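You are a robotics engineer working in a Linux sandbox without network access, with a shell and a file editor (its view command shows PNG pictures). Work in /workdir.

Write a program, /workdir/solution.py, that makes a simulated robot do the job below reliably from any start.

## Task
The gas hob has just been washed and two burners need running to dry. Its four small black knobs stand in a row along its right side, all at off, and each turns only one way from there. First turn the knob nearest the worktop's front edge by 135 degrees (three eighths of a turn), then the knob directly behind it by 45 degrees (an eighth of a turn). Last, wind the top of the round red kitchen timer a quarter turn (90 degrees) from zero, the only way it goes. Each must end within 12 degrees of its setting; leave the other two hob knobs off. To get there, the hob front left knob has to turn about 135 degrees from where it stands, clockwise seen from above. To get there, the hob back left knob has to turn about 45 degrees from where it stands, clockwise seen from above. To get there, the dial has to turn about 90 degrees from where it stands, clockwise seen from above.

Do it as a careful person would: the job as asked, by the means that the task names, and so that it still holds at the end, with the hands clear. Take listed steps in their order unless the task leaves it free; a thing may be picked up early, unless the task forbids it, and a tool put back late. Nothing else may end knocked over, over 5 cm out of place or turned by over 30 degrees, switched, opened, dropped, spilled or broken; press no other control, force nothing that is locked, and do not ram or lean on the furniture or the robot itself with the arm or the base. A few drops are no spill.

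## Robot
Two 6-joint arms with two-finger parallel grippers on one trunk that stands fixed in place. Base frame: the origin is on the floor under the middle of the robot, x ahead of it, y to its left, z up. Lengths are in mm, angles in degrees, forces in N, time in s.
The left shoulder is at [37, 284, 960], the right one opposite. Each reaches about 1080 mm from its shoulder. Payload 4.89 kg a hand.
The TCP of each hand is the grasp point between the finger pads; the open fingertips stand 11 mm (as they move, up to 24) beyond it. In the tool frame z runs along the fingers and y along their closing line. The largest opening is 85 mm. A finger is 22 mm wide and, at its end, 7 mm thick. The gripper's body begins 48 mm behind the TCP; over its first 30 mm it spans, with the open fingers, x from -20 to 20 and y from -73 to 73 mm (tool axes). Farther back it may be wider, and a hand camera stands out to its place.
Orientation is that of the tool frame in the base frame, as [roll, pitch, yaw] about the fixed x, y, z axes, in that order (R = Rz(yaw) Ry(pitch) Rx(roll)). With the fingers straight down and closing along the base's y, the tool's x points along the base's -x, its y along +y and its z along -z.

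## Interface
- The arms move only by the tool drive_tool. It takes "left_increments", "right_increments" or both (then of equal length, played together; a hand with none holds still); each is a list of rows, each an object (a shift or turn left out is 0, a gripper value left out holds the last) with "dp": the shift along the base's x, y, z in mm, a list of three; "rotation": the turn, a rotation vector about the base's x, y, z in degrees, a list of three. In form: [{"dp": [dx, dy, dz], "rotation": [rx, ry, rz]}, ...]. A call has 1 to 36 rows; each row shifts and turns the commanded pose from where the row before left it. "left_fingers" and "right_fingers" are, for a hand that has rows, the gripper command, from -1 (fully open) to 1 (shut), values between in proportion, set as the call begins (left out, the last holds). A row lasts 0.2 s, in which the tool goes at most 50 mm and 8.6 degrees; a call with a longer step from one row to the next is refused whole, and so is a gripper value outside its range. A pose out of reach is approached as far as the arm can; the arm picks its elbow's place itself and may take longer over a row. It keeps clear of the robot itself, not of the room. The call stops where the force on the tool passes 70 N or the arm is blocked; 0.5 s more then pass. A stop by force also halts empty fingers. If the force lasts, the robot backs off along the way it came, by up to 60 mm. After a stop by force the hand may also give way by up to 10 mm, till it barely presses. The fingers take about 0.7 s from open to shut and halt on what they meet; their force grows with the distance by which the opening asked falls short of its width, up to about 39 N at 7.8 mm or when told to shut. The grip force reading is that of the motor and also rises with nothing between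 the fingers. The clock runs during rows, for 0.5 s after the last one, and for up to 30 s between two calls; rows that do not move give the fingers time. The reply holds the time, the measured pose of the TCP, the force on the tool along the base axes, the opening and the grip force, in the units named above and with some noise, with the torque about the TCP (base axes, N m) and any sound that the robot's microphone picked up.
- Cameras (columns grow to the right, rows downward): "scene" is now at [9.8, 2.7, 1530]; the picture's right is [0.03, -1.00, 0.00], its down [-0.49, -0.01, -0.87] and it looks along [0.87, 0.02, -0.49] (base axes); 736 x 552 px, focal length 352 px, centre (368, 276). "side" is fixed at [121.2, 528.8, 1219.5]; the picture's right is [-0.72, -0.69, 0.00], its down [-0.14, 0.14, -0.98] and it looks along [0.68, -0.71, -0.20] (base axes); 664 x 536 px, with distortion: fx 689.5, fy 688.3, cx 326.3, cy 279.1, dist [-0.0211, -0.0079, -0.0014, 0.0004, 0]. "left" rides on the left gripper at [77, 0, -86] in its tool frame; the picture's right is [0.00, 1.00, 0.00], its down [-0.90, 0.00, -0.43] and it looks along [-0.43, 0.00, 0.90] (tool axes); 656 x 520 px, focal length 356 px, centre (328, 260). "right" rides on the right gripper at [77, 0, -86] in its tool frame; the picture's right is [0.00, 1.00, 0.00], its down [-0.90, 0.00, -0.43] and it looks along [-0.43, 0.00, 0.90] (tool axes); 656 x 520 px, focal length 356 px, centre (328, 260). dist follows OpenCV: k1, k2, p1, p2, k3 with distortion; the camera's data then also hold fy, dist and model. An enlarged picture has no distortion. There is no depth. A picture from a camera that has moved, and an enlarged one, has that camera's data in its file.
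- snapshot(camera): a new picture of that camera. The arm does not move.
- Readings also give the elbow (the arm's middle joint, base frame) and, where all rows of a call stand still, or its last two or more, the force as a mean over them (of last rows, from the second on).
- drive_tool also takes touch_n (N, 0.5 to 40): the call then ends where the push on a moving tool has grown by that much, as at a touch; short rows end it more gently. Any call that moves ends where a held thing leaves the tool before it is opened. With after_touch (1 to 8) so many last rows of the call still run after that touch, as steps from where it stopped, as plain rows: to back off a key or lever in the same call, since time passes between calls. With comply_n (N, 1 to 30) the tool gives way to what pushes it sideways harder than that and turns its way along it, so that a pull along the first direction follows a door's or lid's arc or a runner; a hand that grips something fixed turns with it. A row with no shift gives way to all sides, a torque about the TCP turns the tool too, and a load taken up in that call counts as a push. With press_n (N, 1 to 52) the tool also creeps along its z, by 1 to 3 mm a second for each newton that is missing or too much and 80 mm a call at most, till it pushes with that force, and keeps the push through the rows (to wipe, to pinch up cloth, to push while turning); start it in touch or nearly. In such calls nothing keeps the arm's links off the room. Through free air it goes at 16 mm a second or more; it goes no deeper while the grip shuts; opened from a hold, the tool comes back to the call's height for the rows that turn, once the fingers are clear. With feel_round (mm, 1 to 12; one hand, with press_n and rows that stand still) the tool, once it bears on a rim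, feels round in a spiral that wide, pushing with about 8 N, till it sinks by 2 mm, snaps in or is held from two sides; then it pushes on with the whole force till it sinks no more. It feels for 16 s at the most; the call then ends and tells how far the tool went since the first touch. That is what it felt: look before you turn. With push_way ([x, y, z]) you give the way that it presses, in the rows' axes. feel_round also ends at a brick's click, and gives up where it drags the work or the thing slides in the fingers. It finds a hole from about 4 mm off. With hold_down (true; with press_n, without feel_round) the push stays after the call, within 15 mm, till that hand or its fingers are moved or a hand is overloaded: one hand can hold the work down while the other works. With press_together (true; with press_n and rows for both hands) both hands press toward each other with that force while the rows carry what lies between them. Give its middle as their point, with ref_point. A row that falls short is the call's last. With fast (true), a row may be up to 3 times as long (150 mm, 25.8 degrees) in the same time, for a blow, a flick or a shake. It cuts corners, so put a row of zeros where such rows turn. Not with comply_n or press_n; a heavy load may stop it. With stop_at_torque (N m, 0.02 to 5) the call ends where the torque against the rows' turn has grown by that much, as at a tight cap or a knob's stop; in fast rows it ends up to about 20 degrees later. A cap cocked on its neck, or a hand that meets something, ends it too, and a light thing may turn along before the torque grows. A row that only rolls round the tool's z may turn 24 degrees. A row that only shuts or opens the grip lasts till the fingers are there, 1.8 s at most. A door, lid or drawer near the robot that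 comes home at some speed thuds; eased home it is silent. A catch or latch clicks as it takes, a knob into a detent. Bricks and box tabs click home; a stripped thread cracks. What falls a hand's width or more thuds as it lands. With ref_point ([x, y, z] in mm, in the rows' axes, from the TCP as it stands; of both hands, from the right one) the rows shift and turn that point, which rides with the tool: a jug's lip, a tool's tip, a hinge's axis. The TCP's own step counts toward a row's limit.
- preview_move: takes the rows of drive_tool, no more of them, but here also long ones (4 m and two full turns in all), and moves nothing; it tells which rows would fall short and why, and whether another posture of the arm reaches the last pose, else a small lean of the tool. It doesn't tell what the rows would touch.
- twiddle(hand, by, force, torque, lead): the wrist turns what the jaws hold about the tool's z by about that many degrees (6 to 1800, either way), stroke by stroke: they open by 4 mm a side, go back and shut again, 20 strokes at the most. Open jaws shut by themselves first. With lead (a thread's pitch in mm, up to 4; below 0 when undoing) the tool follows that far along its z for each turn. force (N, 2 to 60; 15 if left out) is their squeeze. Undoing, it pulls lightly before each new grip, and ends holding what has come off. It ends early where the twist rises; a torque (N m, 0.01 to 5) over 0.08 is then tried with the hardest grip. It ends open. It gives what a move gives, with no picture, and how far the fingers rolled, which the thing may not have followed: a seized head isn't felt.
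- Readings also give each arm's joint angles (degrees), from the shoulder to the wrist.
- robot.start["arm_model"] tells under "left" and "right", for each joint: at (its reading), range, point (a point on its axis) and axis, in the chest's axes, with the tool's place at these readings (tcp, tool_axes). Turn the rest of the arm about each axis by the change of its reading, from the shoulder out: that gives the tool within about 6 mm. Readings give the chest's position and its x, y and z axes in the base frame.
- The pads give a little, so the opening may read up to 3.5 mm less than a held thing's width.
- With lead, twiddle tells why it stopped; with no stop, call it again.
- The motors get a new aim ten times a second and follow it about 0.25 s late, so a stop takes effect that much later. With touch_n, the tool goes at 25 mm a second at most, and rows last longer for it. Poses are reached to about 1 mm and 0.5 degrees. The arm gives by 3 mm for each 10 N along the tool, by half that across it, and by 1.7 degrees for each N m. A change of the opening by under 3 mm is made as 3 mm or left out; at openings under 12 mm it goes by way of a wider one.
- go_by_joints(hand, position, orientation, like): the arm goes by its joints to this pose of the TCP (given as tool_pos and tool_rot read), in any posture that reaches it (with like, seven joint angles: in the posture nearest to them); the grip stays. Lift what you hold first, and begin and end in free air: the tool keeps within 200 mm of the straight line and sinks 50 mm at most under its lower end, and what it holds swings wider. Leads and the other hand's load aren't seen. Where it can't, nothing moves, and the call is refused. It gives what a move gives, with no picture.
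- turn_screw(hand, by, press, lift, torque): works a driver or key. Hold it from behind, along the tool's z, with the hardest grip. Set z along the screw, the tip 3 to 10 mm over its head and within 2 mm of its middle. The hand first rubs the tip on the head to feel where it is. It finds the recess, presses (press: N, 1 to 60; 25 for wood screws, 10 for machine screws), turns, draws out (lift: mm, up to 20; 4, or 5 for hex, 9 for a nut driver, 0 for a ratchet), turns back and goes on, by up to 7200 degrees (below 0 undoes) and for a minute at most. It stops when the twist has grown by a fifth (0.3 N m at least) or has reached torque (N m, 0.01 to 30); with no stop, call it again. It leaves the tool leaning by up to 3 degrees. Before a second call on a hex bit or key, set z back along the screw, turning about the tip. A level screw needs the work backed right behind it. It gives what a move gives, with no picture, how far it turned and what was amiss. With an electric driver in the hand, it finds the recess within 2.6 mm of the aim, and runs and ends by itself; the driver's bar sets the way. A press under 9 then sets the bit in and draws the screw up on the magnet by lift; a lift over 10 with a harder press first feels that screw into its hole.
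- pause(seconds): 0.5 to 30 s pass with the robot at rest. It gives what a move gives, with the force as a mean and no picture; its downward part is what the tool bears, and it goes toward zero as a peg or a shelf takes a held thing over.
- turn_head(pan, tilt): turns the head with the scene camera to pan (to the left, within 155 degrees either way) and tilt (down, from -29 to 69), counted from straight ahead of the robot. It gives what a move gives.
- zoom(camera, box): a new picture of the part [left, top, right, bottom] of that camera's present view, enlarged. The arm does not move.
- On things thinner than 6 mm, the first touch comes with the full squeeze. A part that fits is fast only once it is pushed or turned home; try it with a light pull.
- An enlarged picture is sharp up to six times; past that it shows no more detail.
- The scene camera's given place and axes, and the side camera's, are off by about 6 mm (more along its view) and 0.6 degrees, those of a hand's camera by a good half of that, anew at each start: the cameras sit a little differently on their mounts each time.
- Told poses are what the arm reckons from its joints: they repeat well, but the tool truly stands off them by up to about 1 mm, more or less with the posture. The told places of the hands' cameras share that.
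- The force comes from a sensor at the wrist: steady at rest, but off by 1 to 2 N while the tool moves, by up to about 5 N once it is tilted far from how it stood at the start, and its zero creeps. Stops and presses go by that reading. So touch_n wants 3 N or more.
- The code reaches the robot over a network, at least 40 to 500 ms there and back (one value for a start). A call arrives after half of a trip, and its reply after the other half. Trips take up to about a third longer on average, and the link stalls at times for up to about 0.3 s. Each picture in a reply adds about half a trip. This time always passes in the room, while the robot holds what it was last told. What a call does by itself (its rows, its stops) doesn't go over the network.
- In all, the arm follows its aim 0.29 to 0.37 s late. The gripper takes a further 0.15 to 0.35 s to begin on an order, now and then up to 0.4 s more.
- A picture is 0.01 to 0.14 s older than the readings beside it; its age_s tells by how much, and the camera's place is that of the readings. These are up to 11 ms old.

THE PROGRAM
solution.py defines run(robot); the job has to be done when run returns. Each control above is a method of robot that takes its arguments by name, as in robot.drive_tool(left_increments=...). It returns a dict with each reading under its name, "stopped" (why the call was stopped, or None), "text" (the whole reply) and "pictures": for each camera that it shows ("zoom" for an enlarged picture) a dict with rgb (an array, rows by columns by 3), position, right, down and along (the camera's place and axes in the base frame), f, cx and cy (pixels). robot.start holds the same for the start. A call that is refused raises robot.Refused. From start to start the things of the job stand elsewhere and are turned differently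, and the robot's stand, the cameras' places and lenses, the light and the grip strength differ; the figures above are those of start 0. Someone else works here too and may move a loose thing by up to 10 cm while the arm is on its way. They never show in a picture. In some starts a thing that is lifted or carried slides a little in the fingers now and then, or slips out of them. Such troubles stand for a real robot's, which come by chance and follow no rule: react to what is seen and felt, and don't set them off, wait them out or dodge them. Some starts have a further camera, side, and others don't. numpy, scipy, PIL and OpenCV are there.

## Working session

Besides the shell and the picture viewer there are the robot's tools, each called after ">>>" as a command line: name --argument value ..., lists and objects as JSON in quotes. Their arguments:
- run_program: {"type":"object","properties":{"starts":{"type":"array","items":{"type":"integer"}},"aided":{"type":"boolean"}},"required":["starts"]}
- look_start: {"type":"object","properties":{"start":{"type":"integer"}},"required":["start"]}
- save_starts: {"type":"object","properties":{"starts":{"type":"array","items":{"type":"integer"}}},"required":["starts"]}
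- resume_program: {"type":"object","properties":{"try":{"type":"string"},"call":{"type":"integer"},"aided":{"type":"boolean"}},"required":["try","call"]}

Start 0 reads:
t: 0.0
left_tool_pos: [521.5, 205.5, 1189.5]
left_tool_rot: [-180.0, 0.0, 180.0]
left_contact_force: [0.0, 0.0, 0.0]
left_moment: [0.0, 0.0, 0.0]
left_grip_width: 85.3
left_grip_force: 0.0
left_joint angles: [9.7, 0.2, 0.0, 83.0, 83.2, 90.0, 9.7]
left_elbow: [60.0, 413.0, 1385.1]
right_tool_pos: [567.2, -212.9, 1175.2]
right_tool_rot: [-180.0, 0.0, -179.9]
right_contact_force: [0.0, 0.0, 0.0]
right_moment: [0.0, 0.0, 0.0]
right_grip_width: 85.3
right_grip_force: 0.0
right_joint angles: [8.0, 5.5, 0.0, 79.5, 85.0, 90.0, 8.0]
right_elbow: [99.1, -406.9, 1383.0]
chest position: [-0.1, -0.1, 960.0]
chest axes: [[1.0, 0.0, 0.0], [0.0, 1.0, 0.0], [0.0, 0.0, 1.0]]
head pan, tilt: [1.6, 29.3]
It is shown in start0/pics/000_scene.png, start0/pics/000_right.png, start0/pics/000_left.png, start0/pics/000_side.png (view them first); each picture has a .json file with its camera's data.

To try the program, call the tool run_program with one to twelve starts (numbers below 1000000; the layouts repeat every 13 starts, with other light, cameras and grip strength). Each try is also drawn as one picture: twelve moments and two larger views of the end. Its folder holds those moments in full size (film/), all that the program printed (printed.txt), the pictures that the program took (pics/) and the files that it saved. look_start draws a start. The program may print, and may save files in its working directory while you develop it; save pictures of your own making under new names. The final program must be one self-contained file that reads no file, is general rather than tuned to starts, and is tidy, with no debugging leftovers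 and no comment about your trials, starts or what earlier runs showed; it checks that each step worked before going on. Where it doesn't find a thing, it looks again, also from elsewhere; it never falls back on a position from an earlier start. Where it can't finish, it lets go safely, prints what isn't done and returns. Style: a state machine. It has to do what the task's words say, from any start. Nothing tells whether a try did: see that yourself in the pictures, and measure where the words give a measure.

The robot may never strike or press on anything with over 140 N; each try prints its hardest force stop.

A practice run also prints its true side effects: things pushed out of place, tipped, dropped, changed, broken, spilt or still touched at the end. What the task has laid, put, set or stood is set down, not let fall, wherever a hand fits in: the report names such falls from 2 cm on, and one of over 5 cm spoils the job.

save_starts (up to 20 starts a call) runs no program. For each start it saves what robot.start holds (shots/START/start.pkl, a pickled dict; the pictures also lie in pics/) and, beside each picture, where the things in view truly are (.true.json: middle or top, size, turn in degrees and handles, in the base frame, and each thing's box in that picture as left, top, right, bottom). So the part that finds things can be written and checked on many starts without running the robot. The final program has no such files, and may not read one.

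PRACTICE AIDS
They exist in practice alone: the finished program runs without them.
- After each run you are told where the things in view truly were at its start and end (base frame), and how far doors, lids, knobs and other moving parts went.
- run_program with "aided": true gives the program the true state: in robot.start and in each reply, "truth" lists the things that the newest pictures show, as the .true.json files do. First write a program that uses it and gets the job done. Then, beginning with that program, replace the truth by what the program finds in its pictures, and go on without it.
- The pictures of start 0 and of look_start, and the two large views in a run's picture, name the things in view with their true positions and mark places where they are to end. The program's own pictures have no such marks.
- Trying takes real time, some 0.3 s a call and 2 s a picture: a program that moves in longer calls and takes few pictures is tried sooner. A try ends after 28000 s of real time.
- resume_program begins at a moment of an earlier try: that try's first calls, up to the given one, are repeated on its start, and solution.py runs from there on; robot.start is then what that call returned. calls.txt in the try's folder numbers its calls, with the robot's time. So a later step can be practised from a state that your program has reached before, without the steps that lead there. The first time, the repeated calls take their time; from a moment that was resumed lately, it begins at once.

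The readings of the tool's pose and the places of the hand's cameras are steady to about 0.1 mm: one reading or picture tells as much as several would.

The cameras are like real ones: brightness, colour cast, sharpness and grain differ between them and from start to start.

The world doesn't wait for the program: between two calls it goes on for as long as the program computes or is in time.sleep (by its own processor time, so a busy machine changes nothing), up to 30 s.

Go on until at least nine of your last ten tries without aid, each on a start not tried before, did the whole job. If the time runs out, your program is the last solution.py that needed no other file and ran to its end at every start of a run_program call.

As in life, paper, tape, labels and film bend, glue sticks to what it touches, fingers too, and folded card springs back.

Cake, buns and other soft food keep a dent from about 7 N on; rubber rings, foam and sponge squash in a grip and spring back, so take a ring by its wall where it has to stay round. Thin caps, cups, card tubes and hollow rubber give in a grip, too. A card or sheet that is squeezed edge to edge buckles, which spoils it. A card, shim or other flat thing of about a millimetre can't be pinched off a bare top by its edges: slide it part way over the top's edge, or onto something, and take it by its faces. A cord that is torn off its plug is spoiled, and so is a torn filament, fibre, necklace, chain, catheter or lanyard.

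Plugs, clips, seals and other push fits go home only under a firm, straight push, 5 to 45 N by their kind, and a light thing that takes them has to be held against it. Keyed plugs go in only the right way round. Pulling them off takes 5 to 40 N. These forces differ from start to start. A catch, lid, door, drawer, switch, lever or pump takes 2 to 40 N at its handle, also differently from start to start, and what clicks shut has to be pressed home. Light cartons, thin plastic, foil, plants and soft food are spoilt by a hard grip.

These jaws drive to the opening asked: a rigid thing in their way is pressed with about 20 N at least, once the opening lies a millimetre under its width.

```bash
cd /workdir; ls -laR . | head -50; cat start0/pics/*.json; nproc; python3 -c "import cv2, scipy, numpy; print(cv2.__version__, scipy.__version__, numpy.__version__)"
```

```text
.:
total 16
drwxr-xr-x  4 agent agent 4096 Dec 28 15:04 .
drwxr-xr-x 22 root  root  4096 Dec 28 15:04 ..
drwxr-xr-x  2 agent agent 4096 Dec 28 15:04 pics
drwxr-xr-x  3 agent agent 4096 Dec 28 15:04 start0

./pics:
total 8
drwxr-xr-x 2 agent agent 4096 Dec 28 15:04 .
drwxr-xr-x 4 agent agent 4096 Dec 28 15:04 ..

./start0:
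total 12
drwxr-xr-x 3 agent agent 4096 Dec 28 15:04 .
drwxr-xr-x 4 agent agent 4096 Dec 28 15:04 ..
drwxr-xr-x 2 agent agent 4096 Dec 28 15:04 pics

./start0/pics:
total 1900
drwxr-xr-x 2 agent agent   4096 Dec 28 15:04 .
drwxr-xr-x 3 agent agent   4096 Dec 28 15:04 ..
-rw-r--r-- 1 agent agent    195 Jan  1  1970 000_left.json
-rw-r--r-- 1 agent agent 446239 Jan  1  1970 000_left.png
-rw-r--r-- 1 agent agent    192 Jan  1  1970 000_right.json
-rw-r--r-- 1 agent agent 410206 Jan  1  1970 000_right.png
-rw-r--r-- 1 agent agent    192 Jan  1  1970 000_scene.json
-rw-r--r-- 1 agent agent 554286 Jan  1  1970 000_scene.png
-rw-r--r-- 1 agent agent    276 Jan  1  1970 000_side.json
-rw-r--r-- 1 agent agent 501993 Jan  1  1970 000_side.png
{"position": [444.8, 205.4, 1275.1], "right": [-0.0002, 1.0, -0.0016], "down": [0.9024, 0.0008, 0.4308], "along": [0.4308, -0.0013, -0.9024], "f": 356.1, "cx": 328.0, "cy": 260.0, "age_s": 0.037}{"position": [490.2, -213.1, 1261.3], "right": [-0.0011, 1.0, -0.0006], "down": [0.9028, 0.0013, 0.43], "along": [0.43, -0.0001, -0.9028], "f": 356.1, "cx": 328.0, "cy": 260.0, "age_s": 0.042}{"position": [9.8, 2.7, 1530.0], "right": [0.0274, -0.9996, 0.0], "down": [-0.4886, -0.0134, -0.8724], "along": [0.8721, 0.0239, -0.4887], "f": 352.0, "cx": 368.0, "cy": 276.0, "age_s": 0.037}{"position": [121.2, 528.8, 1219.5], "right": [-0.7248, -0.689, 0.0], "down": [-0.1367, 0.1437, -0.9801], "along": [0.6753, -0.7104, -0.1983], "f": 689.5, "cx": 326.3, "cy": 279.1, "fy": 688.3, "dist": [-0.0211, -0.0079, -0.0014, 0.0004, 0], "model": "radial", "age_s": 0.111}2
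4.12.0 1.16.1 2.3.5
```

View /workdir/start0/pics/000_scene.png

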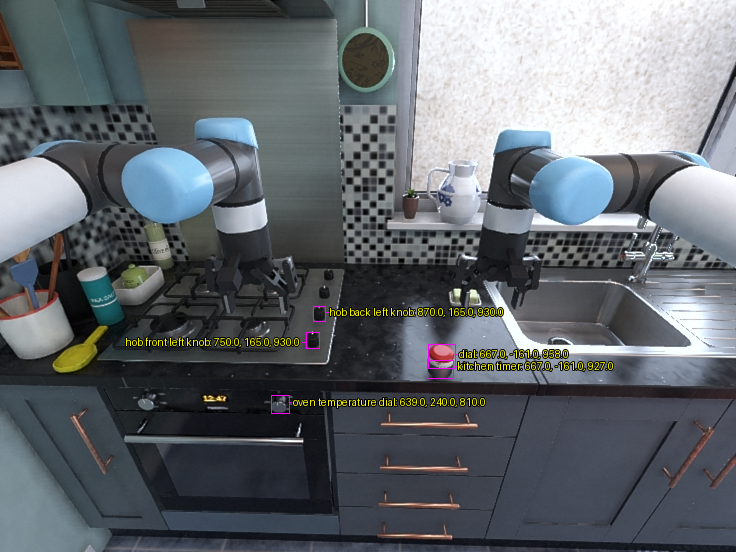

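View /workdir/start0/pics/000_right.png

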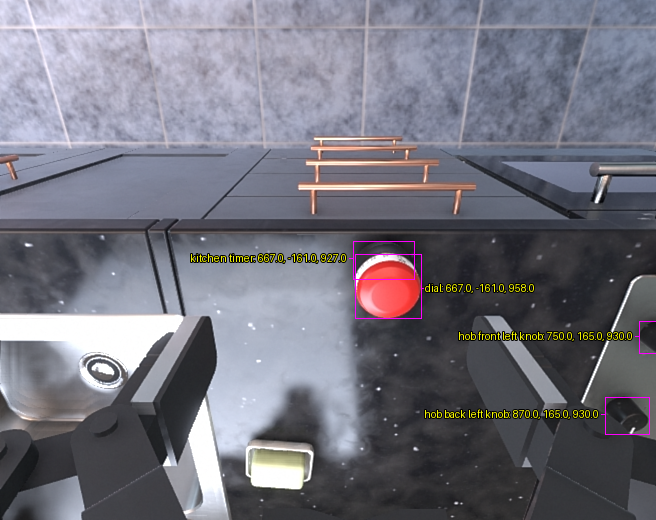

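View /workdir/start0/pics/000_left.png

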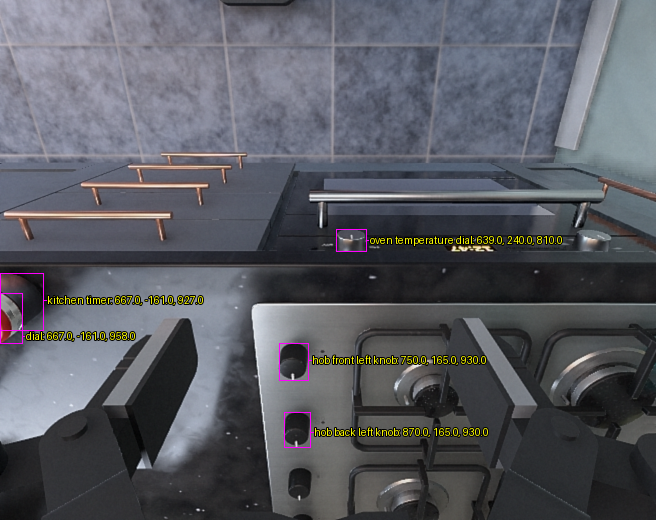

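View /workdir/start0/pics/000_side.png

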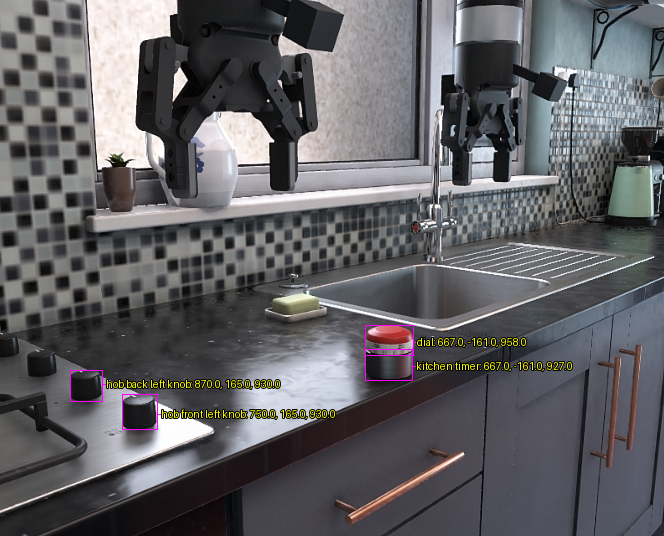

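>>> save_starts --starts '[0,1,2,3,4,5,6,7,8,9,10,11,12,13,14,15,16,17,18,19]'

```text
shots/0: start.pkl, pics/000_scene.true.json, pics/000_right.true.json, pics/000_left.true.json, pics/000_side.true.json
shots/1: start.pkl, pics/000_scene.true.json, pics/000_right.true.json, pics/000_left.true.json, pics/000_side.true.json
shots/2: start.pkl, pics/000_scene.true.json, pics/000_right.true.json, pics/000_left.true.json, pics/000_side.true.json
shots/3: start.pkl, pics/000_scene.true.json, pics/000_right.true.json, pics/000_left.true.json, pics/000_side.true.json
shots/4: start.pkl, pics/000_scene.true.json, pics/000_right.true.json, pics/000_left.true.json, pics/000_side.true.json
shots/5: start.pkl, pics/000_scene.true.json, pics/000_right.true.json, pics/000_left.true.json, pics/000_side.true.json
shots/6: start.pkl, pics/000_scene.true.json, pics/000_right.true.json, pics/000_left.true.json, pics/000_side.true.json
shots/7: start.pkl, pics/000_scene.true.json, pics/000_right.true.json, pics/000_left.true.json, pics/000_side.true.json
shots/8: start.pkl, pics/000_scene.true.json, pics/000_right.true.json, pics/000_left.true.json, pics/000_side.true.json
shots/9: start.pkl, pics/000_scene.true.json, pics/000_right.true.json, pics/000_left.true.json, pics/000_side.true.json
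shots/10: start.pkl, pics/000_scene.true.json, pics/000_right.true.json, pics/000_left.true.json, pics/000_side.true.json
shots/11: start.pkl, pics/000_scene.true.json, pics/000_right.true.json, pics/000_left.true.json, pics/000_side.true.json
shots/12: start.pkl, pics/000_scene.true.json, pics/000_right.true.json, pics/000_left.true.json, pics/000_side.true.json
shots/13: start.pkl, pics/000_scene.true.json, pics/000_right.true.json, pics/000_left.true.json, pics/000_side.true.json
shots/14: start.pkl, pics/000_scene.true.json, pics/000_right.true.json, pics/000_left.true.json, pics/000_side.true.json
shots/15: start.pkl, pics/000_scene.true.json, pics/000_right.true.json, pics/000_left.true.json, pics/000_side.true.json
shots/16: start.pkl, pics/000_scene.true.json, pics/000_right.true.json, pics/000_left.true.json, pics/000_side.true.json
shots/17: start.pkl, pics/000_scene.true.json, pics/000_right.true.json, pics/000_left.true.json, pics/000_side.true.json
shots/18: start.pkl, pics/000_scene.true.json, pics/000_right.true.json, pics/000_left.true.json, pics/000_side.true.json
shots/19: start.pkl, pics/000_scene.true.json, pics/000_right.true.json, pics/000_left.true.json, pics/000_side.true.json
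```

```bash
cd /workdir; ls -R shots/0; cat shots/0/pics/*.true.json; python3 -c "
import pickle
s=pickle.load(open('shots/0/start.pkl','rb'))
for k,v in s.items():
    if k=='pictures':
        for c,p in v.items(): print(c,{a:(b.shape if a=='rgb' else b) for a,b in p.items()})
    else: print(repr(k),v)
"
```

```text
shots/0:
pics
start.pkl

shots/0/pics:
000_left.json
000_left.png
000_left.true.json
000_right.json
000_right.png
000_right.true.json
000_scene.json
000_scene.png
000_scene.true.json
000_side.json
000_side.png
000_side.true.json
{"time_s": 0.0, "things": [{"name": "hob front left knob", "centre": [750.0, 165.0, 930.0], "handles": [[750.0, 165.0, 933.0]], "moves": "turns", "axis": [0.0, 0.0, -1.0], "pivot": [750.0, 165.0, 916.0], "now": 0.0, "shut_open": [0.0, 160.0], "box": [279, 343, 308, 380]}, {"name": "hob back left knob", "centre": [870.0, 165.0, 930.0], "handles": [[870.0, 165.0, 933.0]], "moves": "turns", "axis": [0.0, 0.0, -1.0], "pivot": [870.0, 165.0, 916.0], "now": 0.0, "shut_open": [0.0, 160.0], "box": [284, 412, 310, 447]}, {"name": "dial", "centre": [667.0, -161.0, 958.0], "moves": "turns", "axis": [0.0, 0.0, -1.0], "pivot": [667.0, -161.0, 949.0], "now": 0.0, "shut_open": [0.0, 355.0], "box": [0, 293, 22, 343]}, {"name": "kitchen timer", "centre": [667.0, -161.0, 927.0], "size": [62.0, 62.0, 34.0], "yaw": 128.0, "tilt": 0, "foot_top_z": [910.0, 944.0], "box": [0, 273, 43, 330]}, {"name": "oven temperature dial", "centre": [639.0, 240.0, 810.0], "handles": [[636.0, 240.0, 810.0]], "moves": "turns", "axis": [1.0, 0.0, 0.0], "pivot": [650.0, 240.0, 810.0], "now": 0.0, "shut_open": [0.0, 260.0], "box": [336, 229, 366, 251]}]}{"time_s": 0.0, "things": [{"name": "hob front left knob", "centre": [750.0, 165.0, 930.0], "handles": [[750.0, 165.0, 933.0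]], "moves": "turns", "axis": [0.0, 0.0, -1.0], "pivot": [750.0, 165.0, 916.0], "now": 0.0, "shut_open": [0.0, 160.0], "box": [639, 321, 656, 353]}, {"name": "hob back left knob", "centre": [870.0, 165.0, 930.0], "handles": [[870.0, 165.0, 933.0]], "moves": "turns", "axis": [0.0, 0.0, -1.0], "pivot": [870.0, 165.0, 916.0], "now": 0.0, "shut_open": [0.0, 160.0], "box": [605, 397, 649, 434]}, {"name": "dial", "centre": [667.0, -161.0, 958.0], "moves": "turns", "axis": [0.0, 0.0, -1.0], "pivot": [667.0, -161.0, 949.0], "now": 0.0, "shut_open": [0.0, 355.0], "box": [355, 254, 421, 318]}, {"name": "kitchen timer", "centre": [667.0, -161.0, 927.0], "size": [62.0, 62.0, 34.0], "yaw": 128.0, "tilt": 0, "foot_top_z": [910.0, 944.0], "box": [353, 241, 414, 279]}, {"name": "oven temperature dial", "centre": [639.0, 240.0, 810.0], "handles": [[636.0, 240.0, 810.0]], "moves": "turns", "axis": [1.0, 0.0, 0.0], "pivot": [650.0, 240.0, 810.0], "now": 0.0, "shut_open": [0.0, 260.0]}]}{"time_s": 0.0, "things": [{"name": "hob front left knob", "centre": [750.0, 165.0, 930.0], "handles": [[750.0, 165.0, 933.0]], "moves": "turns", "axis": [0.0, 0.0, -1.0], "pivot": [750.0, 165.0, 916.0], "now": 0.0, "shut_open": [0.0, 160.0], "box": [306, 332, 319, 348]}, {"name": "hob back left knob", "centre": [870.0, 165.0, 930.0], "handles": [[870.0, 165.0, 933.0]], "moves": "turns", "axis": [0.0, 0.0, -1.0], "pivot": [870.0, 165.0, 916.0], "now": 0.0, "shut_open": [0.0, 160.0], "box": [313, 306, 325, 321]}, {"name": "dial", "centre": [667.0, -161.0, 958.0], "moves": "turns", "axis": [0.0, 0.0, -1.0], "pivot": [667.0, -161.0, 949.0], "now": 0.0, "shut_open": [0.0, 355.0], "box": [428, 344, 455, 368]}, {"name": "kitchen timer", "centre": [667.0, -161.0, 927.0], "size": [62.0, 62.0, 34.0], "yaw": 128.0, "tilt":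 0, "foot_top_z": [910.0, 944.0], "box": [427, 360, 453, 378]}, {"name": "oven temperature dial", "centre": [639.0, 240.0, 810.0], "handles": [[636.0, 240.0, 810.0]], "moves": "turns", "axis": [1.0, 0.0, 0.0], "pivot": [650.0, 240.0, 810.0], "now": 0.0, "shut_open": [0.0, 260.0], "box": [271, 395, 289, 413]}]}{"time_s": 0.0, "things": [{"name": "hob front left knob", "centre": [750.0, 165.0, 930.0], "handles": [[750.0, 165.0, 933.0]], "moves": "turns", "axis": [0.0, 0.0, -1.0], "pivot": [750.0, 165.0, 916.0], "now": 0.0, "shut_open": [0.0, 160.0], "box": [122, 394, 157, 429]}, {"name": "hob back left knob", "centre": [870.0, 165.0, 930.0], "handles": [[870.0, 165.0, 933.0]], "moves": "turns", "axis": [0.0, 0.0, -1.0], "pivot": [870.0, 165.0, 916.0], "now": 0.0, "shut_open": [0.0, 160.0], "box": [70, 370, 102, 401]}, {"name": "dial", "centre": [667.0, -161.0, 958.0], "moves": "turns", "axis": [0.0, 0.0, -1.0], "pivot": [667.0, -161.0, 949.0], "now": 0.0, "shut_open": [0.0, 355.0], "box": [365, 325, 413, 355]}, {"name": "kitchen timer", "centre": [667.0, -161.0, 927.0], "size": [62.0, 62.0, 34.0], "yaw": 128.0, "tilt": 0, "foot_top_z": [910.0, 944.0], "box": [365, 349, 412, 380]}, {"name": "oven temperature dial", "centre": [639.0, 240.0, 810.0], "handles": [[636.0, 240.0, 810.0]], "moves": "turns", "axis": [1.0, 0.0, 0.0], "pivot": [650.0, 240.0, 810.0], "now": 0.0, "shut_open": [0.0, 260.0]}]}'stopped' None
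'text' t: 0.0
left_tool_pos: [521.5, 205.5, 1189.5]
left_tool_rot: [-180.0, 0.0, 180.0]
left_contact_force: [0.0, 0.0, 0.0]
left_moment: [0.0, 0.0, 0.0]
left_grip_width: 85.3
left_grip_force: 0.0
left_joint angles: [9.7, 0.2, 0.0, 83.0, 83.2, 90.0, 9.7]
left_elbow: [60.0, 413.0, 1385.1]
right_tool_pos: [567.2, -212.9, 1175.2]
right_tool_rot: [-180.0, 0.0, -179.9]
right_contact_force: [0.0, 0.0, 0.0]
right_moment: [0.0, 0.0, 0.0]
right_grip_width: 85.3
right_grip_force: 0.0
right_joint angles: [8.0, 5.5, 0.0, 79.5, 85.0, 90.0, 8.0]
right_elbow: [99.1, -406.9, 1383.0]
chest position: [-0.1, -0.1, 960.0]
chest axes: [[1.0, 0.0, 0.0], [0.0, 1.0, 0.0], [0.0, 0.0, 1.0]]
head pan, tilt: [1.6, 29.3]
't' 0.0
'left_tool_pos' [521.5, 205.5, 1189.5]
'left_tool_rot' [-180.0, 0.0, 180.0]
'left_contact_force' [0.0, 0.0, 0.0]
'left_moment' [0.0, 0.0, 0.0]
'left_grip_width' 85.3
'left_grip_force' 0.0
'left_joint angles' [9.7, 0.2, 0.0, 83.0, 83.2, 90.0, 9.7]
'left_elbow' [60.0, 413.0, 1385.1]
'right_tool_pos' [567.2, -212.9, 1175.2]
'right_tool_rot' [-180.0, 0.0, -179.9]
'right_contact_force' [0.0, 0.0, 0.0]
'right_moment' [0.0, 0.0, 0.0]
'right_grip_width' 85.3
'right_grip_force' 0.0
'right_joint angles' [8.0, 5.5, 0.0, 79.5, 85.0, 90.0, 8.0]
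'right_elbow' [99.1, -406.9, 1383.0]
'chest position' [-0.1, -0.1, 960.0]
'chest axes' [[1.0, 0.0, 0.0], [0.0, 1.0, 0.0], [0.0, 0.0, 1.0]]
'head pan, tilt' [1.6, 29.3]
scene {'position': array([   9.8,    2.7, 1530. ]), 'right': array([ 0.0274, -0.9996,  0.    ]), 'down': array([-0.4886, -0.0134, -0.8724]), 'along': array([ 0.8721,  0.0239, -0.4887]), 'f': 352.0, 'cx': 368.0, 'cy': 276.0, 'age_s': 0.037, 'rgb': (552, 736, 3)}
right {'position': array([ 490.2, -213.1, 1261.3]), 'right': array([-1.1e-03,  1.0e+00, -6.0e-04]), 'down': array([0.9028, 0.0013, 0.43  ]), 'along': array([ 4.300e-01, -1.000e-04, -9.028e-01]), 'f': 356.1, 'cx': 328.0, 'cy': 260.0, 'age_s': 0.042, 'rgb': (520, 656, 3)}
left {'position': array([ 444.8,  205.4, 1275.1]), 'right': array([-2.0e-04,  1.0e+00, -1.6e-03]), 'down': array([9.024e-01, 8.000e-04, 4.308e-01]), 'along': array([ 0.4308, -0.0013, -0.9024]), 'f': 356.1, 'cx': 328.0, 'cy': 260.0, 'age_s': 0.037, 'rgb': (520, 656, 3)}
side {'position': array([ 121.2,  528.8, 1219.5]), 'right': array([-0.7248, -0.689 ,  0.    ]), 'down': array([-0.1367,  0.1437, -0.9801]), 'along': array([ 0.6753, -0.7104, -0.1983]), 'f': 689.5, 'cx': 326.3, 'cy': 279.1, 'fy': 688.3, 'dist': array([-0.0211, -0.0079, -0.0014,  0.0004,  0.    ]), 'model': 'radial', 'age_s': 0.111, 'rgb': (536, 664, 3)}
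'arm_model' {'left': {'at': [9.65, 0.22, 0.0, 83.0, 83.24, 90.0, 9.66], 'range': [[-170.0, 170.0], [-95.0, 112.0], [0.0, 0.0], [2.0, 164.0], [-66.0, 273.0], [-170.0, 170.0], [-175.0, 175.0]], 'point': [[60.0, 420.0, 0.0], [36.9, 284.0, 0.0], [36.9, 284.0, 0.0], [60.4, 412.8, 425.0], [444.2, 347.6, 471.3], [422.9, 222.4, 471.3], [521.5, 205.6, 371.3]], 'axis': [[0.0, 0.0, -1.0], [0.1677, 0.9858, 0.0], [0.0, 0.0, 0.0], [0.1677, 0.9858, 0.0], [-0.1677, -0.9858, 0.0], [0.9858, -0.1677, 0.0004], [-0.0004, 0.0001, 1.0]], 'slides': [False, False, False, False, False, False, False], 'tcp': [521.5, 205.6, 229.3], 'tool_axes': [[-1.0, -0.0001, -0.0004], [-0.0001, 1.0, -0.0001], [0.0004, -0.0001, -1.0]]}, 'right': {'at': [8.04, 5.5, 0.0, 79.49, 84.98, 89.97, 7.95], 'range': [[-170.0, 170.0], [-95.0, 112.0], [0.0, 0.0], [2.0, 164.0], [-66.0, 273.0], [-170.0, 170.0], [-175.0, 175.0]], 'point': [[60.0, -420.0, 0.0], [40.7, -283.4, 0.0], [40.7, -283.4, 0.0], [99.3, -407.4, 423.0], [486.0, -352.8, 457.3], [468.3, -227.0, 457.3], [567.3, -213.0, 357.2]], 'axis': [[0.0, 0.0, 1.0], [-0.1398, 0.9902, 0.0], [0.0, 0.0, 0.0], [-0.1398, 0.9902, 0.0], [0.1398, -0.9902, 0.0], [-0.9902, -0.1398, 0.0002], [-0.0002, 0.0005, -1.0]], 'slides': [False, False, False, False, False, False, False], 'tcp': [567.2, -212.9, 215.2], 'tool_axes': [[-1.0, -0.0014, 0.0002], [-0.0014, 1.0, 0.0005], [-0.0002, 0.0005, -1.0]]}}
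```

```bash
cd /workdir; cat > summ.py <<'E'
import pickle, json, glob, sys, os
import numpy as np
from PIL import Image
ids=sorted(int(d) for d in os.listdir('shots'))
for i in ids:
    s=pickle.load(open(f'shots/{i}/start.pkl','rb'))
    th={}
    for f in glob.glob(f'shots/{i}/pics/*.true.json'):
        for t in json.load(open(f))['things']: th[t['name']]=t
    print(i, list(s['pictures']), s['left_tool_pos'], s['left_tool_rot'], s['right_tool_pos'], s['right_tool_rot'], s['head pan, tilt'], s['chest position'], [round(p['f']) for p in s['pictures'].values()], [p['rgb'].shape[:2] for p in s['pictures'].values()])
    for n,t in th.items(): print('    ',n,t['centre'],t.get('size',''),t.get('yaw',''),t.get('pivot',''),t.get('axis',''),t.get('shut_open',''),t.get('foot_top_z',''))
E
python3 summ.py
python3 -c "
from PIL import Image
for k,rng in enumerate([range(0,6),range(6,12),range(12,18)]):
    W=Image.new('RGB',(736*3,552*2))
    for j,i in enumerate(rng):
        W.paste(Image.open(f'shots/{i}/pics/000_scene.png'),(736*(j%3),552*(j//3)))
    W.save(f'pics/m{k}.png')
"
```

```text
0 ['scene', 'right', 'left', 'side'] [521.5, 205.5, 1189.5] [-180.0, 0.0, 180.0] [567.2, -212.9, 1175.2] [-180.0, 0.0, -179.9] [1.6, 29.3] [-0.1, -0.1, 960.0] [352, 356, 356, 690] [(552, 736), (520, 656), (520, 656), (536, 664)]
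     hob front left knob [750.0, 165.0, 930.0]   [750.0, 165.0, 916.0] [0.0, 0.0, -1.0] [0.0, 160.0] 
     hob back left knob [870.0, 165.0, 930.0]   [870.0, 165.0, 916.0] [0.0, 0.0, -1.0] [0.0, 160.0] 
     dial [667.0, -161.0, 958.0]   [667.0, -161.0, 949.0] [0.0, 0.0, -1.0] [0.0, 355.0] 
     kitchen timer [667.0, -161.0, 927.0] [62.0, 62.0, 34.0] 128.0    [910.0, 944.0]
     oven temperature dial [639.0, 240.0, 810.0]   [650.0, 240.0, 810.0] [1.0, 0.0, 0.0] [0.0, 260.0] 
1 ['scene', 'right', 'left', 'side'] [455.0, 133.4, 1200.7] [180.0, 0.0, 180.0] [528.5, -185.9, 1112.1] [179.9, 0.1, -180.0] [6.5, 22.3] [0.1, 0.1, 960.0] [287, 356, 356, 725] [(552, 736), (520, 656), (520, 656), (536, 664)]
     hob front left knob [800.0, 65.0, 930.0]   [800.0, 65.0, 916.0] [0.0, 0.0, -1.0] [0.0, 160.0] 
     hob back left knob [920.0, 65.0, 930.0]   [920.0, 65.0, 916.0] [0.0, 0.0, -1.0] [0.0, 160.0] 
     dial [839.0, -191.0, 958.0]   [839.0, -191.0, 949.0] [0.0, 0.0, -1.0] [0.0, 355.0] 
     kitchen timer [839.0, -191.0, 927.0] [62.0, 62.0, 34.0] 82.0    [910.0, 944.0]
2 ['scene', 'right', 'left', 'side'] [524.2, 199.7, 1199.4] [-180.0, 0.1, -180.0] [533.6, -170.5, 1183.1] [180.0, 0.0, 180.0] [-9.4, 44.6] [-0.2, -0.0, 960.1] [355, 356, 356, 725] [(552, 736), (520, 656), (520, 656), (536, 664)]
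     hob front left knob [800.0, 65.0, 930.0]   [800.0, 65.0, 916.0] [0.0, 0.0, -1.0] [0.0, 160.0] 
     hob back left knob [920.0, 65.0, 930.0]   [920.0, 65.0, 916.0] [0.0, 0.0, -1.0] [0.0, 160.0] 
     dial [711.0, -44.0, 958.0]   [711.0, -44.0, 949.0] [0.0, 0.0, -1.0] [0.0, 355.0] 
     kitchen timer [711.0, -44.0, 927.0] [62.0, 62.0, 34.0] -74.0    [910.0, 944.0]
     oven temperature dial [689.0, 140.0, 810.0]   [700.0, 140.0, 810.0] [1.0, 0.0, 0.0] [0.0, 260.0] 
3 ['scene', 'right', 'left', 'side'] [607.6, 224.4, 1107.9] [-180.0, -0.1, 179.9] [566.6, -333.5, 1176.7] [180.0, 0.1, 179.9] [8.1, 39.4] [-0.0, 0.2, 959.9] [312, 356, 356, 655] [(552, 736), (520, 656), (520, 656), (536, 664)]
     hob front left knob [750.0, 65.0, 930.0]   [750.0, 65.0, 916.0] [0.0, 0.0, -1.0] [0.0, 160.0] 
     hob back left knob [870.0, 65.0, 930.0]   [870.0, 65.0, 916.0] [0.0, 0.0, -1.0] [0.0, 160.0] 
     dial [980.0, -272.0, 958.0]   [980.0, -272.0, 949.0] [0.0, 0.0, -1.0] [0.0, 355.0] 
     oven temperature dial [639.0, 140.0, 810.0]   [650.0, 140.0, 810.0] [1.0, 0.0, 0.0] [0.0, 260.0] 
     oven mode dial [639.0, 480.0, 810.0]   [650.0, 480.0, 810.0] [1.0, 0.0, 0.0] [0.0, 270.0] 
4 ['scene', 'right', 'left', 'side'] [553.9, 245.6, 1139.5] [180.0, -0.1, -179.9] [526.9, -190.2, 1135.0] [179.9, 0.0, -180.0] [2.1, 29.5] [-0.1, -0.0, 960.1] [296, 356, 356, 725] [(552, 736), (520, 656), (520, 656), (536, 664)]
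     hob front left knob [750.0, 115.0, 930.0]   [750.0, 115.0, 916.0] [0.0, 0.0, -1.0] [0.0, 160.0] 
     hob back left knob [870.0, 115.0, 930.0]   [870.0, 115.0, 916.0] [0.0, 0.0, -1.0] [0.0, 160.0] 
     dial [746.0, -80.0, 958.0]   [746.0, -80.0, 949.0] [0.0, 0.0, -1.0] [0.0, 355.0] 
     kitchen timer [746.0, -80.0, 927.0] [62.0, 62.0, 34.0] -28.0    [910.0, 944.0]
     oven temperature dial [639.0, 190.0, 810.0]   [650.0, 190.0, 810.0] [1.0, 0.0, 0.0] [0.0, 260.0] 
     oven mode dial [639.0, 530.0, 810.0]   [650.0, 530.0, 810.0] [1.0, 0.0, 0.0] [0.0, 270.0] 
5 ['scene', 'right', 'left', 'side'] [505.5, 315.1, 1134.9] [-180.0, -0.1, 179.9] [461.1, -112.3, 1194.6] [179.9, 0.1, -180.0] [-12.6, 29.9] [-0.1, 0.0, 959.9] [288, 356, 356, 725] [(552, 736), (520, 656), (520, 656), (536, 664)]
     hob front left knob [750.0, 165.0, 930.0]   [750.0, 165.0, 916.0] [0.0, 0.0, -1.0] [0.0, 160.0] 
     hob back left knob [870.0, 165.0, 930.0]   [870.0, 165.0, 916.0] [0.0, 0.0, -1.0] [0.0, 160.0] 
     dial [900.0, -173.0, 958.0]   [900.0, -173.0, 949.0] [0.0, 0.0, -1.0] [0.0, 355.0] 
     oven temperature dial [639.0, 240.0, 810.0]   [650.0, 240.0, 810.0] [1.0, 0.0, 0.0] [0.0, 260.0] 
     oven mode dial [639.0, 580.0, 810.0]   [650.0, 580.0, 810.0] [1.0, 0.0, 0.0] [0.0, 270.0] 
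6 ['scene', 'right', 'left', 'side'] [516.8, 217.0, 1144.1] [180.0, 0.0, -180.0] [459.0, -119.2, 1190.8] [-179.9, -0.1, -179.9] [0.8, 27.0] [-0.0, 0.1, 960.1] [352, 356, 356, 710] [(552, 736), (520, 656), (520, 656), (536, 664)]
     hob front left knob [750.0, 115.0, 930.0]   [750.0, 115.0, 916.0] [0.0, 0.0, -1.0] [0.0, 160.0] 
     hob back left knob [870.0, 115.0, 930.0]   [870.0, 115.0, 916.0] [0.0, 0.0, -1.0] [0.0, 160.0] 
     dial [652.0, -38.0, 958.0]   [652.0, -38.0, 949.0] [0.0, 0.0, -1.0] [0.0, 355.0] 
     kitchen timer [652.0, -38.0, 927.0] [62.0, 62.0, 34.0] 85.0    [910.0, 944.0]
     oven temperature dial [639.0, 190.0, 810.0]   [650.0, 190.0, 810.0] [1.0, 0.0, 0.0] [0.0, 260.0] 
7 ['scene', 'right', 'left', 'side'] [503.8, 245.1, 1187.9] [-180.0, 0.1, 179.8] [536.1, -163.4, 1103.1] [179.9, 0.1, 180.0] [-8.7, 45.9] [0.1, 0.0, 960.0] [279, 356, 356, 725] [(552, 736), (520, 656), (520, 656), (536, 664)]
     hob front left knob [750.0, 115.0, 930.0]   [750.0, 115.0, 916.0] [0.0, 0.0, -1.0] [0.0, 160.0] 
     hob back left knob [870.0, 115.0, 930.0]   [870.0, 115.0, 916.0] [0.0, 0.0, -1.0] [0.0, 160.0] 
     dial [782.0, -66.0, 958.0]   [782.0, -66.0, 949.0] [0.0, 0.0, -1.0] [0.0, 355.0] 
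     kitchen timer [782.0, -66.0, 927.0] [62.0, 62.0, 34.0] 51.0    [910.0, 944.0]
     oven temperature dial [639.0, 190.0, 810.0]   [650.0, 190.0, 810.0] [1.0, 0.0, 0.0] [0.0, 260.0] 
8 ['scene', 'right', 'left', 'side'] [499.4, 254.6, 1106.1] [180.0, 0.0, 180.0] [571.6, -195.5, 1145.4] [180.0, 0.1, -180.0] [-7.2, 43.2] [-0.1, -0.1, 960.1] [321, 356, 356, 702] [(552, 736), (520, 656), (520, 656), (536, 664)]
     hob front left knob [800.0, 65.0, 930.0]   [800.0, 65.0, 916.0] [0.0, 0.0, -1.0] [0.0, 160.0] 
     hob back left knob [920.0, 65.0, 930.0]   [920.0, 65.0, 916.0] [0.0, 0.0, -1.0] [0.0, 160.0] 
     dial [755.0, -197.0, 958.0]   [755.0, -197.0, 949.0] [0.0, 0.0, -1.0] [0.0, 355.0] 
     kitchen timer [755.0, -197.0, 927.0] [62.0, 62.0, 34.0] 119.0    [910.0, 944.0]
     oven temperature dial [689.0, 140.0, 810.0]   [700.0, 140.0, 810.0] [1.0, 0.0, 0.0] [0.0, 260.0] 
     oven mode dial [689.0, 480.0, 810.0]   [700.0, 480.0, 810.0] [1.0, 0.0, 0.0] [0.0, 270.0] 
9 ['scene', 'right', 'left', 'side'] [527.0, 372.2, 1145.0] [-180.0, -0.1, 179.9] [465.5, -93.6, 1158.9] [180.0, -0.1, -180.0] [1.8, 24.6] [0.0, 0.2, 959.8] [279, 356, 356, 725] [(552, 736), (520, 656), (520, 656), (536, 664)]
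     hob front left knob [800.0, 165.0, 930.0]   [800.0, 165.0, 916.0] [0.0, 0.0, -1.0] [0.0, 160.0] 
     hob back left knob [920.0, 165.0, 930.0]   [920.0, 165.0, 916.0] [0.0, 0.0, -1.0] [0.0, 160.0] 
     dial [791.0, 33.0, 958.0]   [791.0, 33.0, 949.0] [0.0, 0.0, -1.0] [0.0, 355.0] 
     oven temperature dial [689.0, 240.0, 810.0]   [700.0, 240.0, 810.0] [1.0, 0.0, 0.0] [0.0, 260.0] 
     kitchen timer [791.0, 33.0, 927.0] [62.0, 62.0, 34.0] 3.0    [910.0, 944.0]
     oven mode dial [689.0, 580.0, 810.0]   [700.0, 580.0, 810.0] [1.0, 0.0, 0.0] [0.0, 270.0] 
10 ['scene', 'right', 'left', 'side'] [591.1, 374.1, 1111.2] [-180.0, 0.0, -179.9] [539.4, -152.5, 1135.8] [-180.0, 0.0, 180.0] [-5.2, 41.6] [0.0, 0.1, 960.0] [342, 356, 356, 689] [(552, 736), (520, 656), (520, 656), (536, 664)]
     hob front left knob [750.0, 165.0, 930.0]   [750.0, 165.0, 916.0] [0.0, 0.0, -1.0] [0.0, 160.0] 
     hob back left knob [870.0, 165.0, 930.0]   [870.0, 165.0, 916.0] [0.0, 0.0, -1.0] [0.0, 160.0] 
     dial [952.0, 77.0, 958.0]   [952.0, 77.0, 949.0] [0.0, 0.0, -1.0] [0.0, 355.0] 
     oven temperature dial [639.0, 240.0, 810.0]   [650.0, 240.0, 810.0] [1.0, 0.0, 0.0] [0.0, 260.0] 
     oven mode dial [639.0, 580.0, 810.0]   [650.0, 580.0, 810.0] [1.0, 0.0, 0.0] [0.0, 270.0] 
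     yellow spoon rest [720.0, 761.0, 918.0] [175.0, 75.0, 16.0] 8.0    [910.0, 926.0]
11 ['scene', 'right', 'left', 'side'] [571.2, 266.0, 1096.9] [-179.9, 0.0, -179.9] [523.3, -199.8, 1116.1] [179.9, 0.1, 180.0] [4.1, 43.9] [0.0, 0.1, 960.0] [295, 356, 356, 725] [(552, 736), (520, 656), (520, 656), (536, 664)]
     hob front left knob [800.0, 165.0, 930.0]   [800.0, 165.0, 916.0] [0.0, 0.0, -1.0] [0.0, 160.0] 
     hob back left knob [920.0, 165.0, 930.0]   [920.0, 165.0, 916.0] [0.0, 0.0, -1.0] [0.0, 160.0] 
     dial [779.0, -112.0, 958.0]   [779.0, -112.0, 949.0] [0.0, 0.0, -1.0] [0.0, 355.0] 
     oven temperature dial [689.0, 240.0, 810.0]   [700.0, 240.0, 810.0] [1.0, 0.0, 0.0] [0.0, 260.0] 
     kitchen timer [779.0, -112.0, 927.0] [62.0, 62.0, 34.0] -147.0    [910.0, 944.0]
     oven mode dial [689.0, 580.0, 810.0]   [700.0, 580.0, 810.0] [1.0, 0.0, 0.0] [0.0, 270.0] 
12 ['scene', 'right', 'left', 'side'] [507.3, 238.8, 1099.4] [180.0, -0.1, -179.9] [521.0, -206.4, 1168.5] [180.0, 0.0, -180.0] [9.9, 33.5] [-0.0, 0.0, 960.0] [290, 356, 356, 725] [(552, 736), (520, 656), (520, 656), (536, 664)]
     hob front left knob [750.0, 115.0, 930.0]   [750.0, 115.0, 916.0] [0.0, 0.0, -1.0] [0.0, 160.0] 
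     hob back left knob [870.0, 115.0, 930.0]   [870.0, 115.0, 916.0] [0.0, 0.0, -1.0] [0.0, 160.0] 
     dial [871.0, -235.0, 958.0]   [871.0, -235.0, 949.0] [0.0, 0.0, -1.0] [0.0, 355.0] 
     oven temperature dial [639.0, 190.0, 810.0]   [650.0, 190.0, 810.0] [1.0, 0.0, 0.0] [0.0, 260.0] 
     kitchen timer [871.0, -235.0, 927.0] [62.0, 62.0, 34.0] -93.0    [910.0, 944.0]
     oven mode dial [639.0, 530.0, 810.0]   [650.0, 530.0, 810.0] [1.0, 0.0, 0.0] [0.0, 270.0] 
13 ['scene', 'right', 'left', 'side'] [498.2, 257.0, 1129.3] [-180.0, 0.0, 180.0] [534.0, -170.5, 1142.4] [-180.0, 0.0, 180.0] [-8.3, 26.5] [-0.2, -0.0, 960.1] [289, 356, 356, 689] [(552, 736), (520, 656), (520, 656), (536, 664)]
     hob front left knob [750.0, 165.0, 930.0]   [750.0, 165.0, 916.0] [0.0, 0.0, -1.0] [0.0, 160.0] 
     hob back left knob [870.0, 165.0, 930.0]   [870.0, 165.0, 916.0] [0.0, 0.0, -1.0] [0.0, 160.0] 
     dial [667.0, -161.0, 958.0]   [667.0, -161.0, 949.0] [0.0, 0.0, -1.0] [0.0, 355.0] 
     kitchen timer [667.0, -161.0, 927.0] [62.0, 62.0, 34.0] 128.0    [910.0, 944.0]
     oven temperature dial [639.0, 240.0, 810.0]   [650.0, 240.0, 810.0] [1.0, 0.0, 0.0] [0.0, 260.0] 
14 ['scene', 'right', 'left', 'side'] [528.2, 188.2, 1170.1] [-180.0, 0.0, -180.0] [590.0, -204.5, 1142.0] [-180.0, 0.0, -180.0] [-18.5, 26.5] [-0.0, -0.1, 960.0] [360, 356, 356, 725] [(552, 736), (520, 656), (520, 656), (536, 664)]
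     hob front left knob [800.0, 65.0, 930.0]   [800.0, 65.0, 916.0] [0.0, 0.0, -1.0] [0.0, 160.0] 
     hob back left knob [920.0, 65.0, 930.0]   [920.0, 65.0, 916.0] [0.0, 0.0, -1.0] [0.0, 160.0] 
     dial [839.0, -191.0, 958.0]   [839.0, -191.0, 949.0] [0.0, 0.0, -1.0] [0.0, 355.0] 
     kitchen timer [839.0, -191.0, 927.0] [62.0, 62.0, 34.0] 82.0    [910.0, 944.0]
     oven temperature dial [689.0, 140.0, 810.0]   [700.0, 140.0, 810.0] [1.0, 0.0, 0.0] [0.0, 260.0] 
15 ['scene', 'right', 'left', 'side'] [501.9, 249.5, 1175.6] [-179.9, 0.0, -180.0] [562.9, -268.7, 1149.0] [-180.0, 0.0, 180.0] [-0.4, 37.5] [-0.1, -0.0, 960.0] [376, 356, 356, 701] [(552, 736), (520, 656), (520, 656), (536, 664)]
     hob front left knob [800.0, 65.0, 930.0]   [800.0, 65.0, 916.0] [0.0, 0.0, -1.0] [0.0, 160.0] 
     hob back left knob [920.0, 65.0, 930.0]   [920.0, 65.0, 916.0] [0.0, 0.0, -1.0] [0.0, 160.0] 
     dial [711.0, -44.0, 958.0]   [711.0, -44.0, 949.0] [0.0, 0.0, -1.0] [0.0, 355.0] 
     kitchen timer [711.0, -44.0, 927.0] [62.0, 62.0, 34.0] -74.0    [910.0, 944.0]
     oven temperature dial [689.0, 140.0, 810.0]   [700.0, 140.0, 810.0] [1.0, 0.0, 0.0] [0.0, 260.0] 
16 ['scene', 'right', 'left', 'side'] [523.8, 201.8, 1189.8] [180.0, 0.2, -180.0] [517.7, -215.3, 1205.4] [180.0, 0.0, -180.0] [-11.2, 37.0] [0.3, -0.2, 959.9] [349, 356, 356, 725] [(552, 736), (520, 656), (520, 656), (536, 664)]
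     hob front left knob [750.0, 65.0, 930.0]   [750.0, 65.0, 916.0] [0.0, 0.0, -1.0] [0.0, 160.0] 
     hob back left knob [870.0, 65.0, 930.0]   [870.0, 65.0, 916.0] [0.0, 0.0, -1.0] [0.0, 160.0] 
     dial [980.0, -272.0, 958.0]   [980.0, -272.0, 949.0] [0.0, 0.0, -1.0] [0.0, 355.0] 
     oven temperature dial [639.0, 140.0, 810.0]   [650.0, 140.0, 810.0] [1.0, 0.0, 0.0] [0.0, 260.0] 
17 ['scene', 'right', 'left', 'side'] [618.4, 311.0, 1129.3] [-180.0, 0.0, -180.0] [518.3, -212.8, 1177.5] [180.0, -0.1, 180.0] [-14.0, 50.5] [0.2, -0.1, 960.0] [291, 356, 356, 725] [(552, 736), (520, 656), (520, 656), (536, 664)]
     hob front left knob [750.0, 115.0, 930.0]   [750.0, 115.0, 916.0] [0.0, 0.0, -1.0] [0.0, 160.0] 
     hob back left knob [870.0, 115.0, 930.0]   [870.0, 115.0, 916.0] [0.0, 0.0, -1.0] [0.0, 160.0] 
     dial [746.0, -80.0, 958.0]   [746.0, -80.0, 949.0] [0.0, 0.0, -1.0] [0.0, 355.0] 
     oven temperature dial [639.0, 190.0, 810.0]   [650.0, 190.0, 810.0] [1.0, 0.0, 0.0] [0.0, 260.0] 
     kitchen timer [746.0, -80.0, 927.0] [62.0, 62.0, 34.0] -28.0    [910.0, 944.0]
     oven mode dial [639.0, 530.0, 810.0]   [650.0, 530.0, 810.0] [1.0, 0.0, 0.0] [0.0, 270.0] 
18 ['scene', 'right', 'left', 'side'] [496.3, 261.0, 1117.4] [-180.0, 0.0, -179.9] [544.0, -133.1, 1125.8] [180.0, 0.0, -179.9] [4.4, 24.2] [-0.1, 0.1, 960.0] [327, 356, 356, 725] [(552, 736), (520, 656), (520, 656), (536, 664)]
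     hob front left knob [750.0, 165.0, 930.0]   [750.0, 165.0, 916.0] [0.0, 0.0, -1.0] [0.0, 160.0] 
     hob back left knob [870.0, 165.0, 930.0]   [870.0, 165.0, 916.0] [0.0, 0.0, -1.0] [0.0, 160.0] 
     dial [900.0, -173.0, 958.0]   [900.0, -173.0, 949.0] [0.0, 0.0, -1.0] [0.0, 355.0] 
     oven temperature dial [639.0, 240.0, 810.0]   [650.0, 240.0, 810.0] [1.0, 0.0, 0.0] [0.0, 260.0] 
     kitchen timer [900.0, -173.0, 927.0] [62.0, 62.0, 34.0] 73.0    [910.0, 944.0]
19 ['scene', 'right', 'left', 'side'] [599.0, 392.8, 1174.8] [180.0, 0.0, 180.0] [518.1, -213.4, 1124.7] [179.9, 0.1, 180.0] [6.4, 41.5] [0.1, 0.2, 960.0] [290, 356, 356, 725] [(552, 736), (520, 656), (520, 656), (536, 664)]
     hob front left knob [750.0, 115.0, 930.0]   [750.0, 115.0, 916.0] [0.0, 0.0, -1.0] [0.0, 160.0] 
     hob back left knob [870.0, 115.0, 930.0]   [870.0, 115.0, 916.0] [0.0, 0.0, -1.0] [0.0, 160.0] 
     dial [652.0, -38.0, 958.0]   [652.0, -38.0, 949.0] [0.0, 0.0, -1.0] [0.0, 355.0] 
     kitchen timer [652.0, -38.0, 927.0] [62.0, 62.0, 34.0] 85.0    [910.0, 944.0]
     oven mode dial [639.0, 530.0, 810.0]   [650.0, 530.0, 810.0] [1.0, 0.0, 0.0] [0.0, 270.0] 
     blue spatula [713.0, 777.0, 1052.0] [290.0, 48.0, 11.0] -117.0    [916.0, 1188.0]
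     oven temperature dial [639.0, 190.0, 810.0]   [650.0, 190.0, 810.0] [1.0, 0.0, 0.0] [0.0, 260.0] 
     yellow spoon rest [720.0, 711.0, 918.0] [175.0, 75.0, 16.0] 8.0    [910.0, 926.0]
     sauce spoon [780.0, 791.0, 1058.0] [302.0, 46.0, 11.0] -54.0    [915.0, 1200.0]
     jam spoon [670.0, 830.0, 1064.0] [314.0, 46.0, 11.0] -173.0    [917.0, 1211.0]
```

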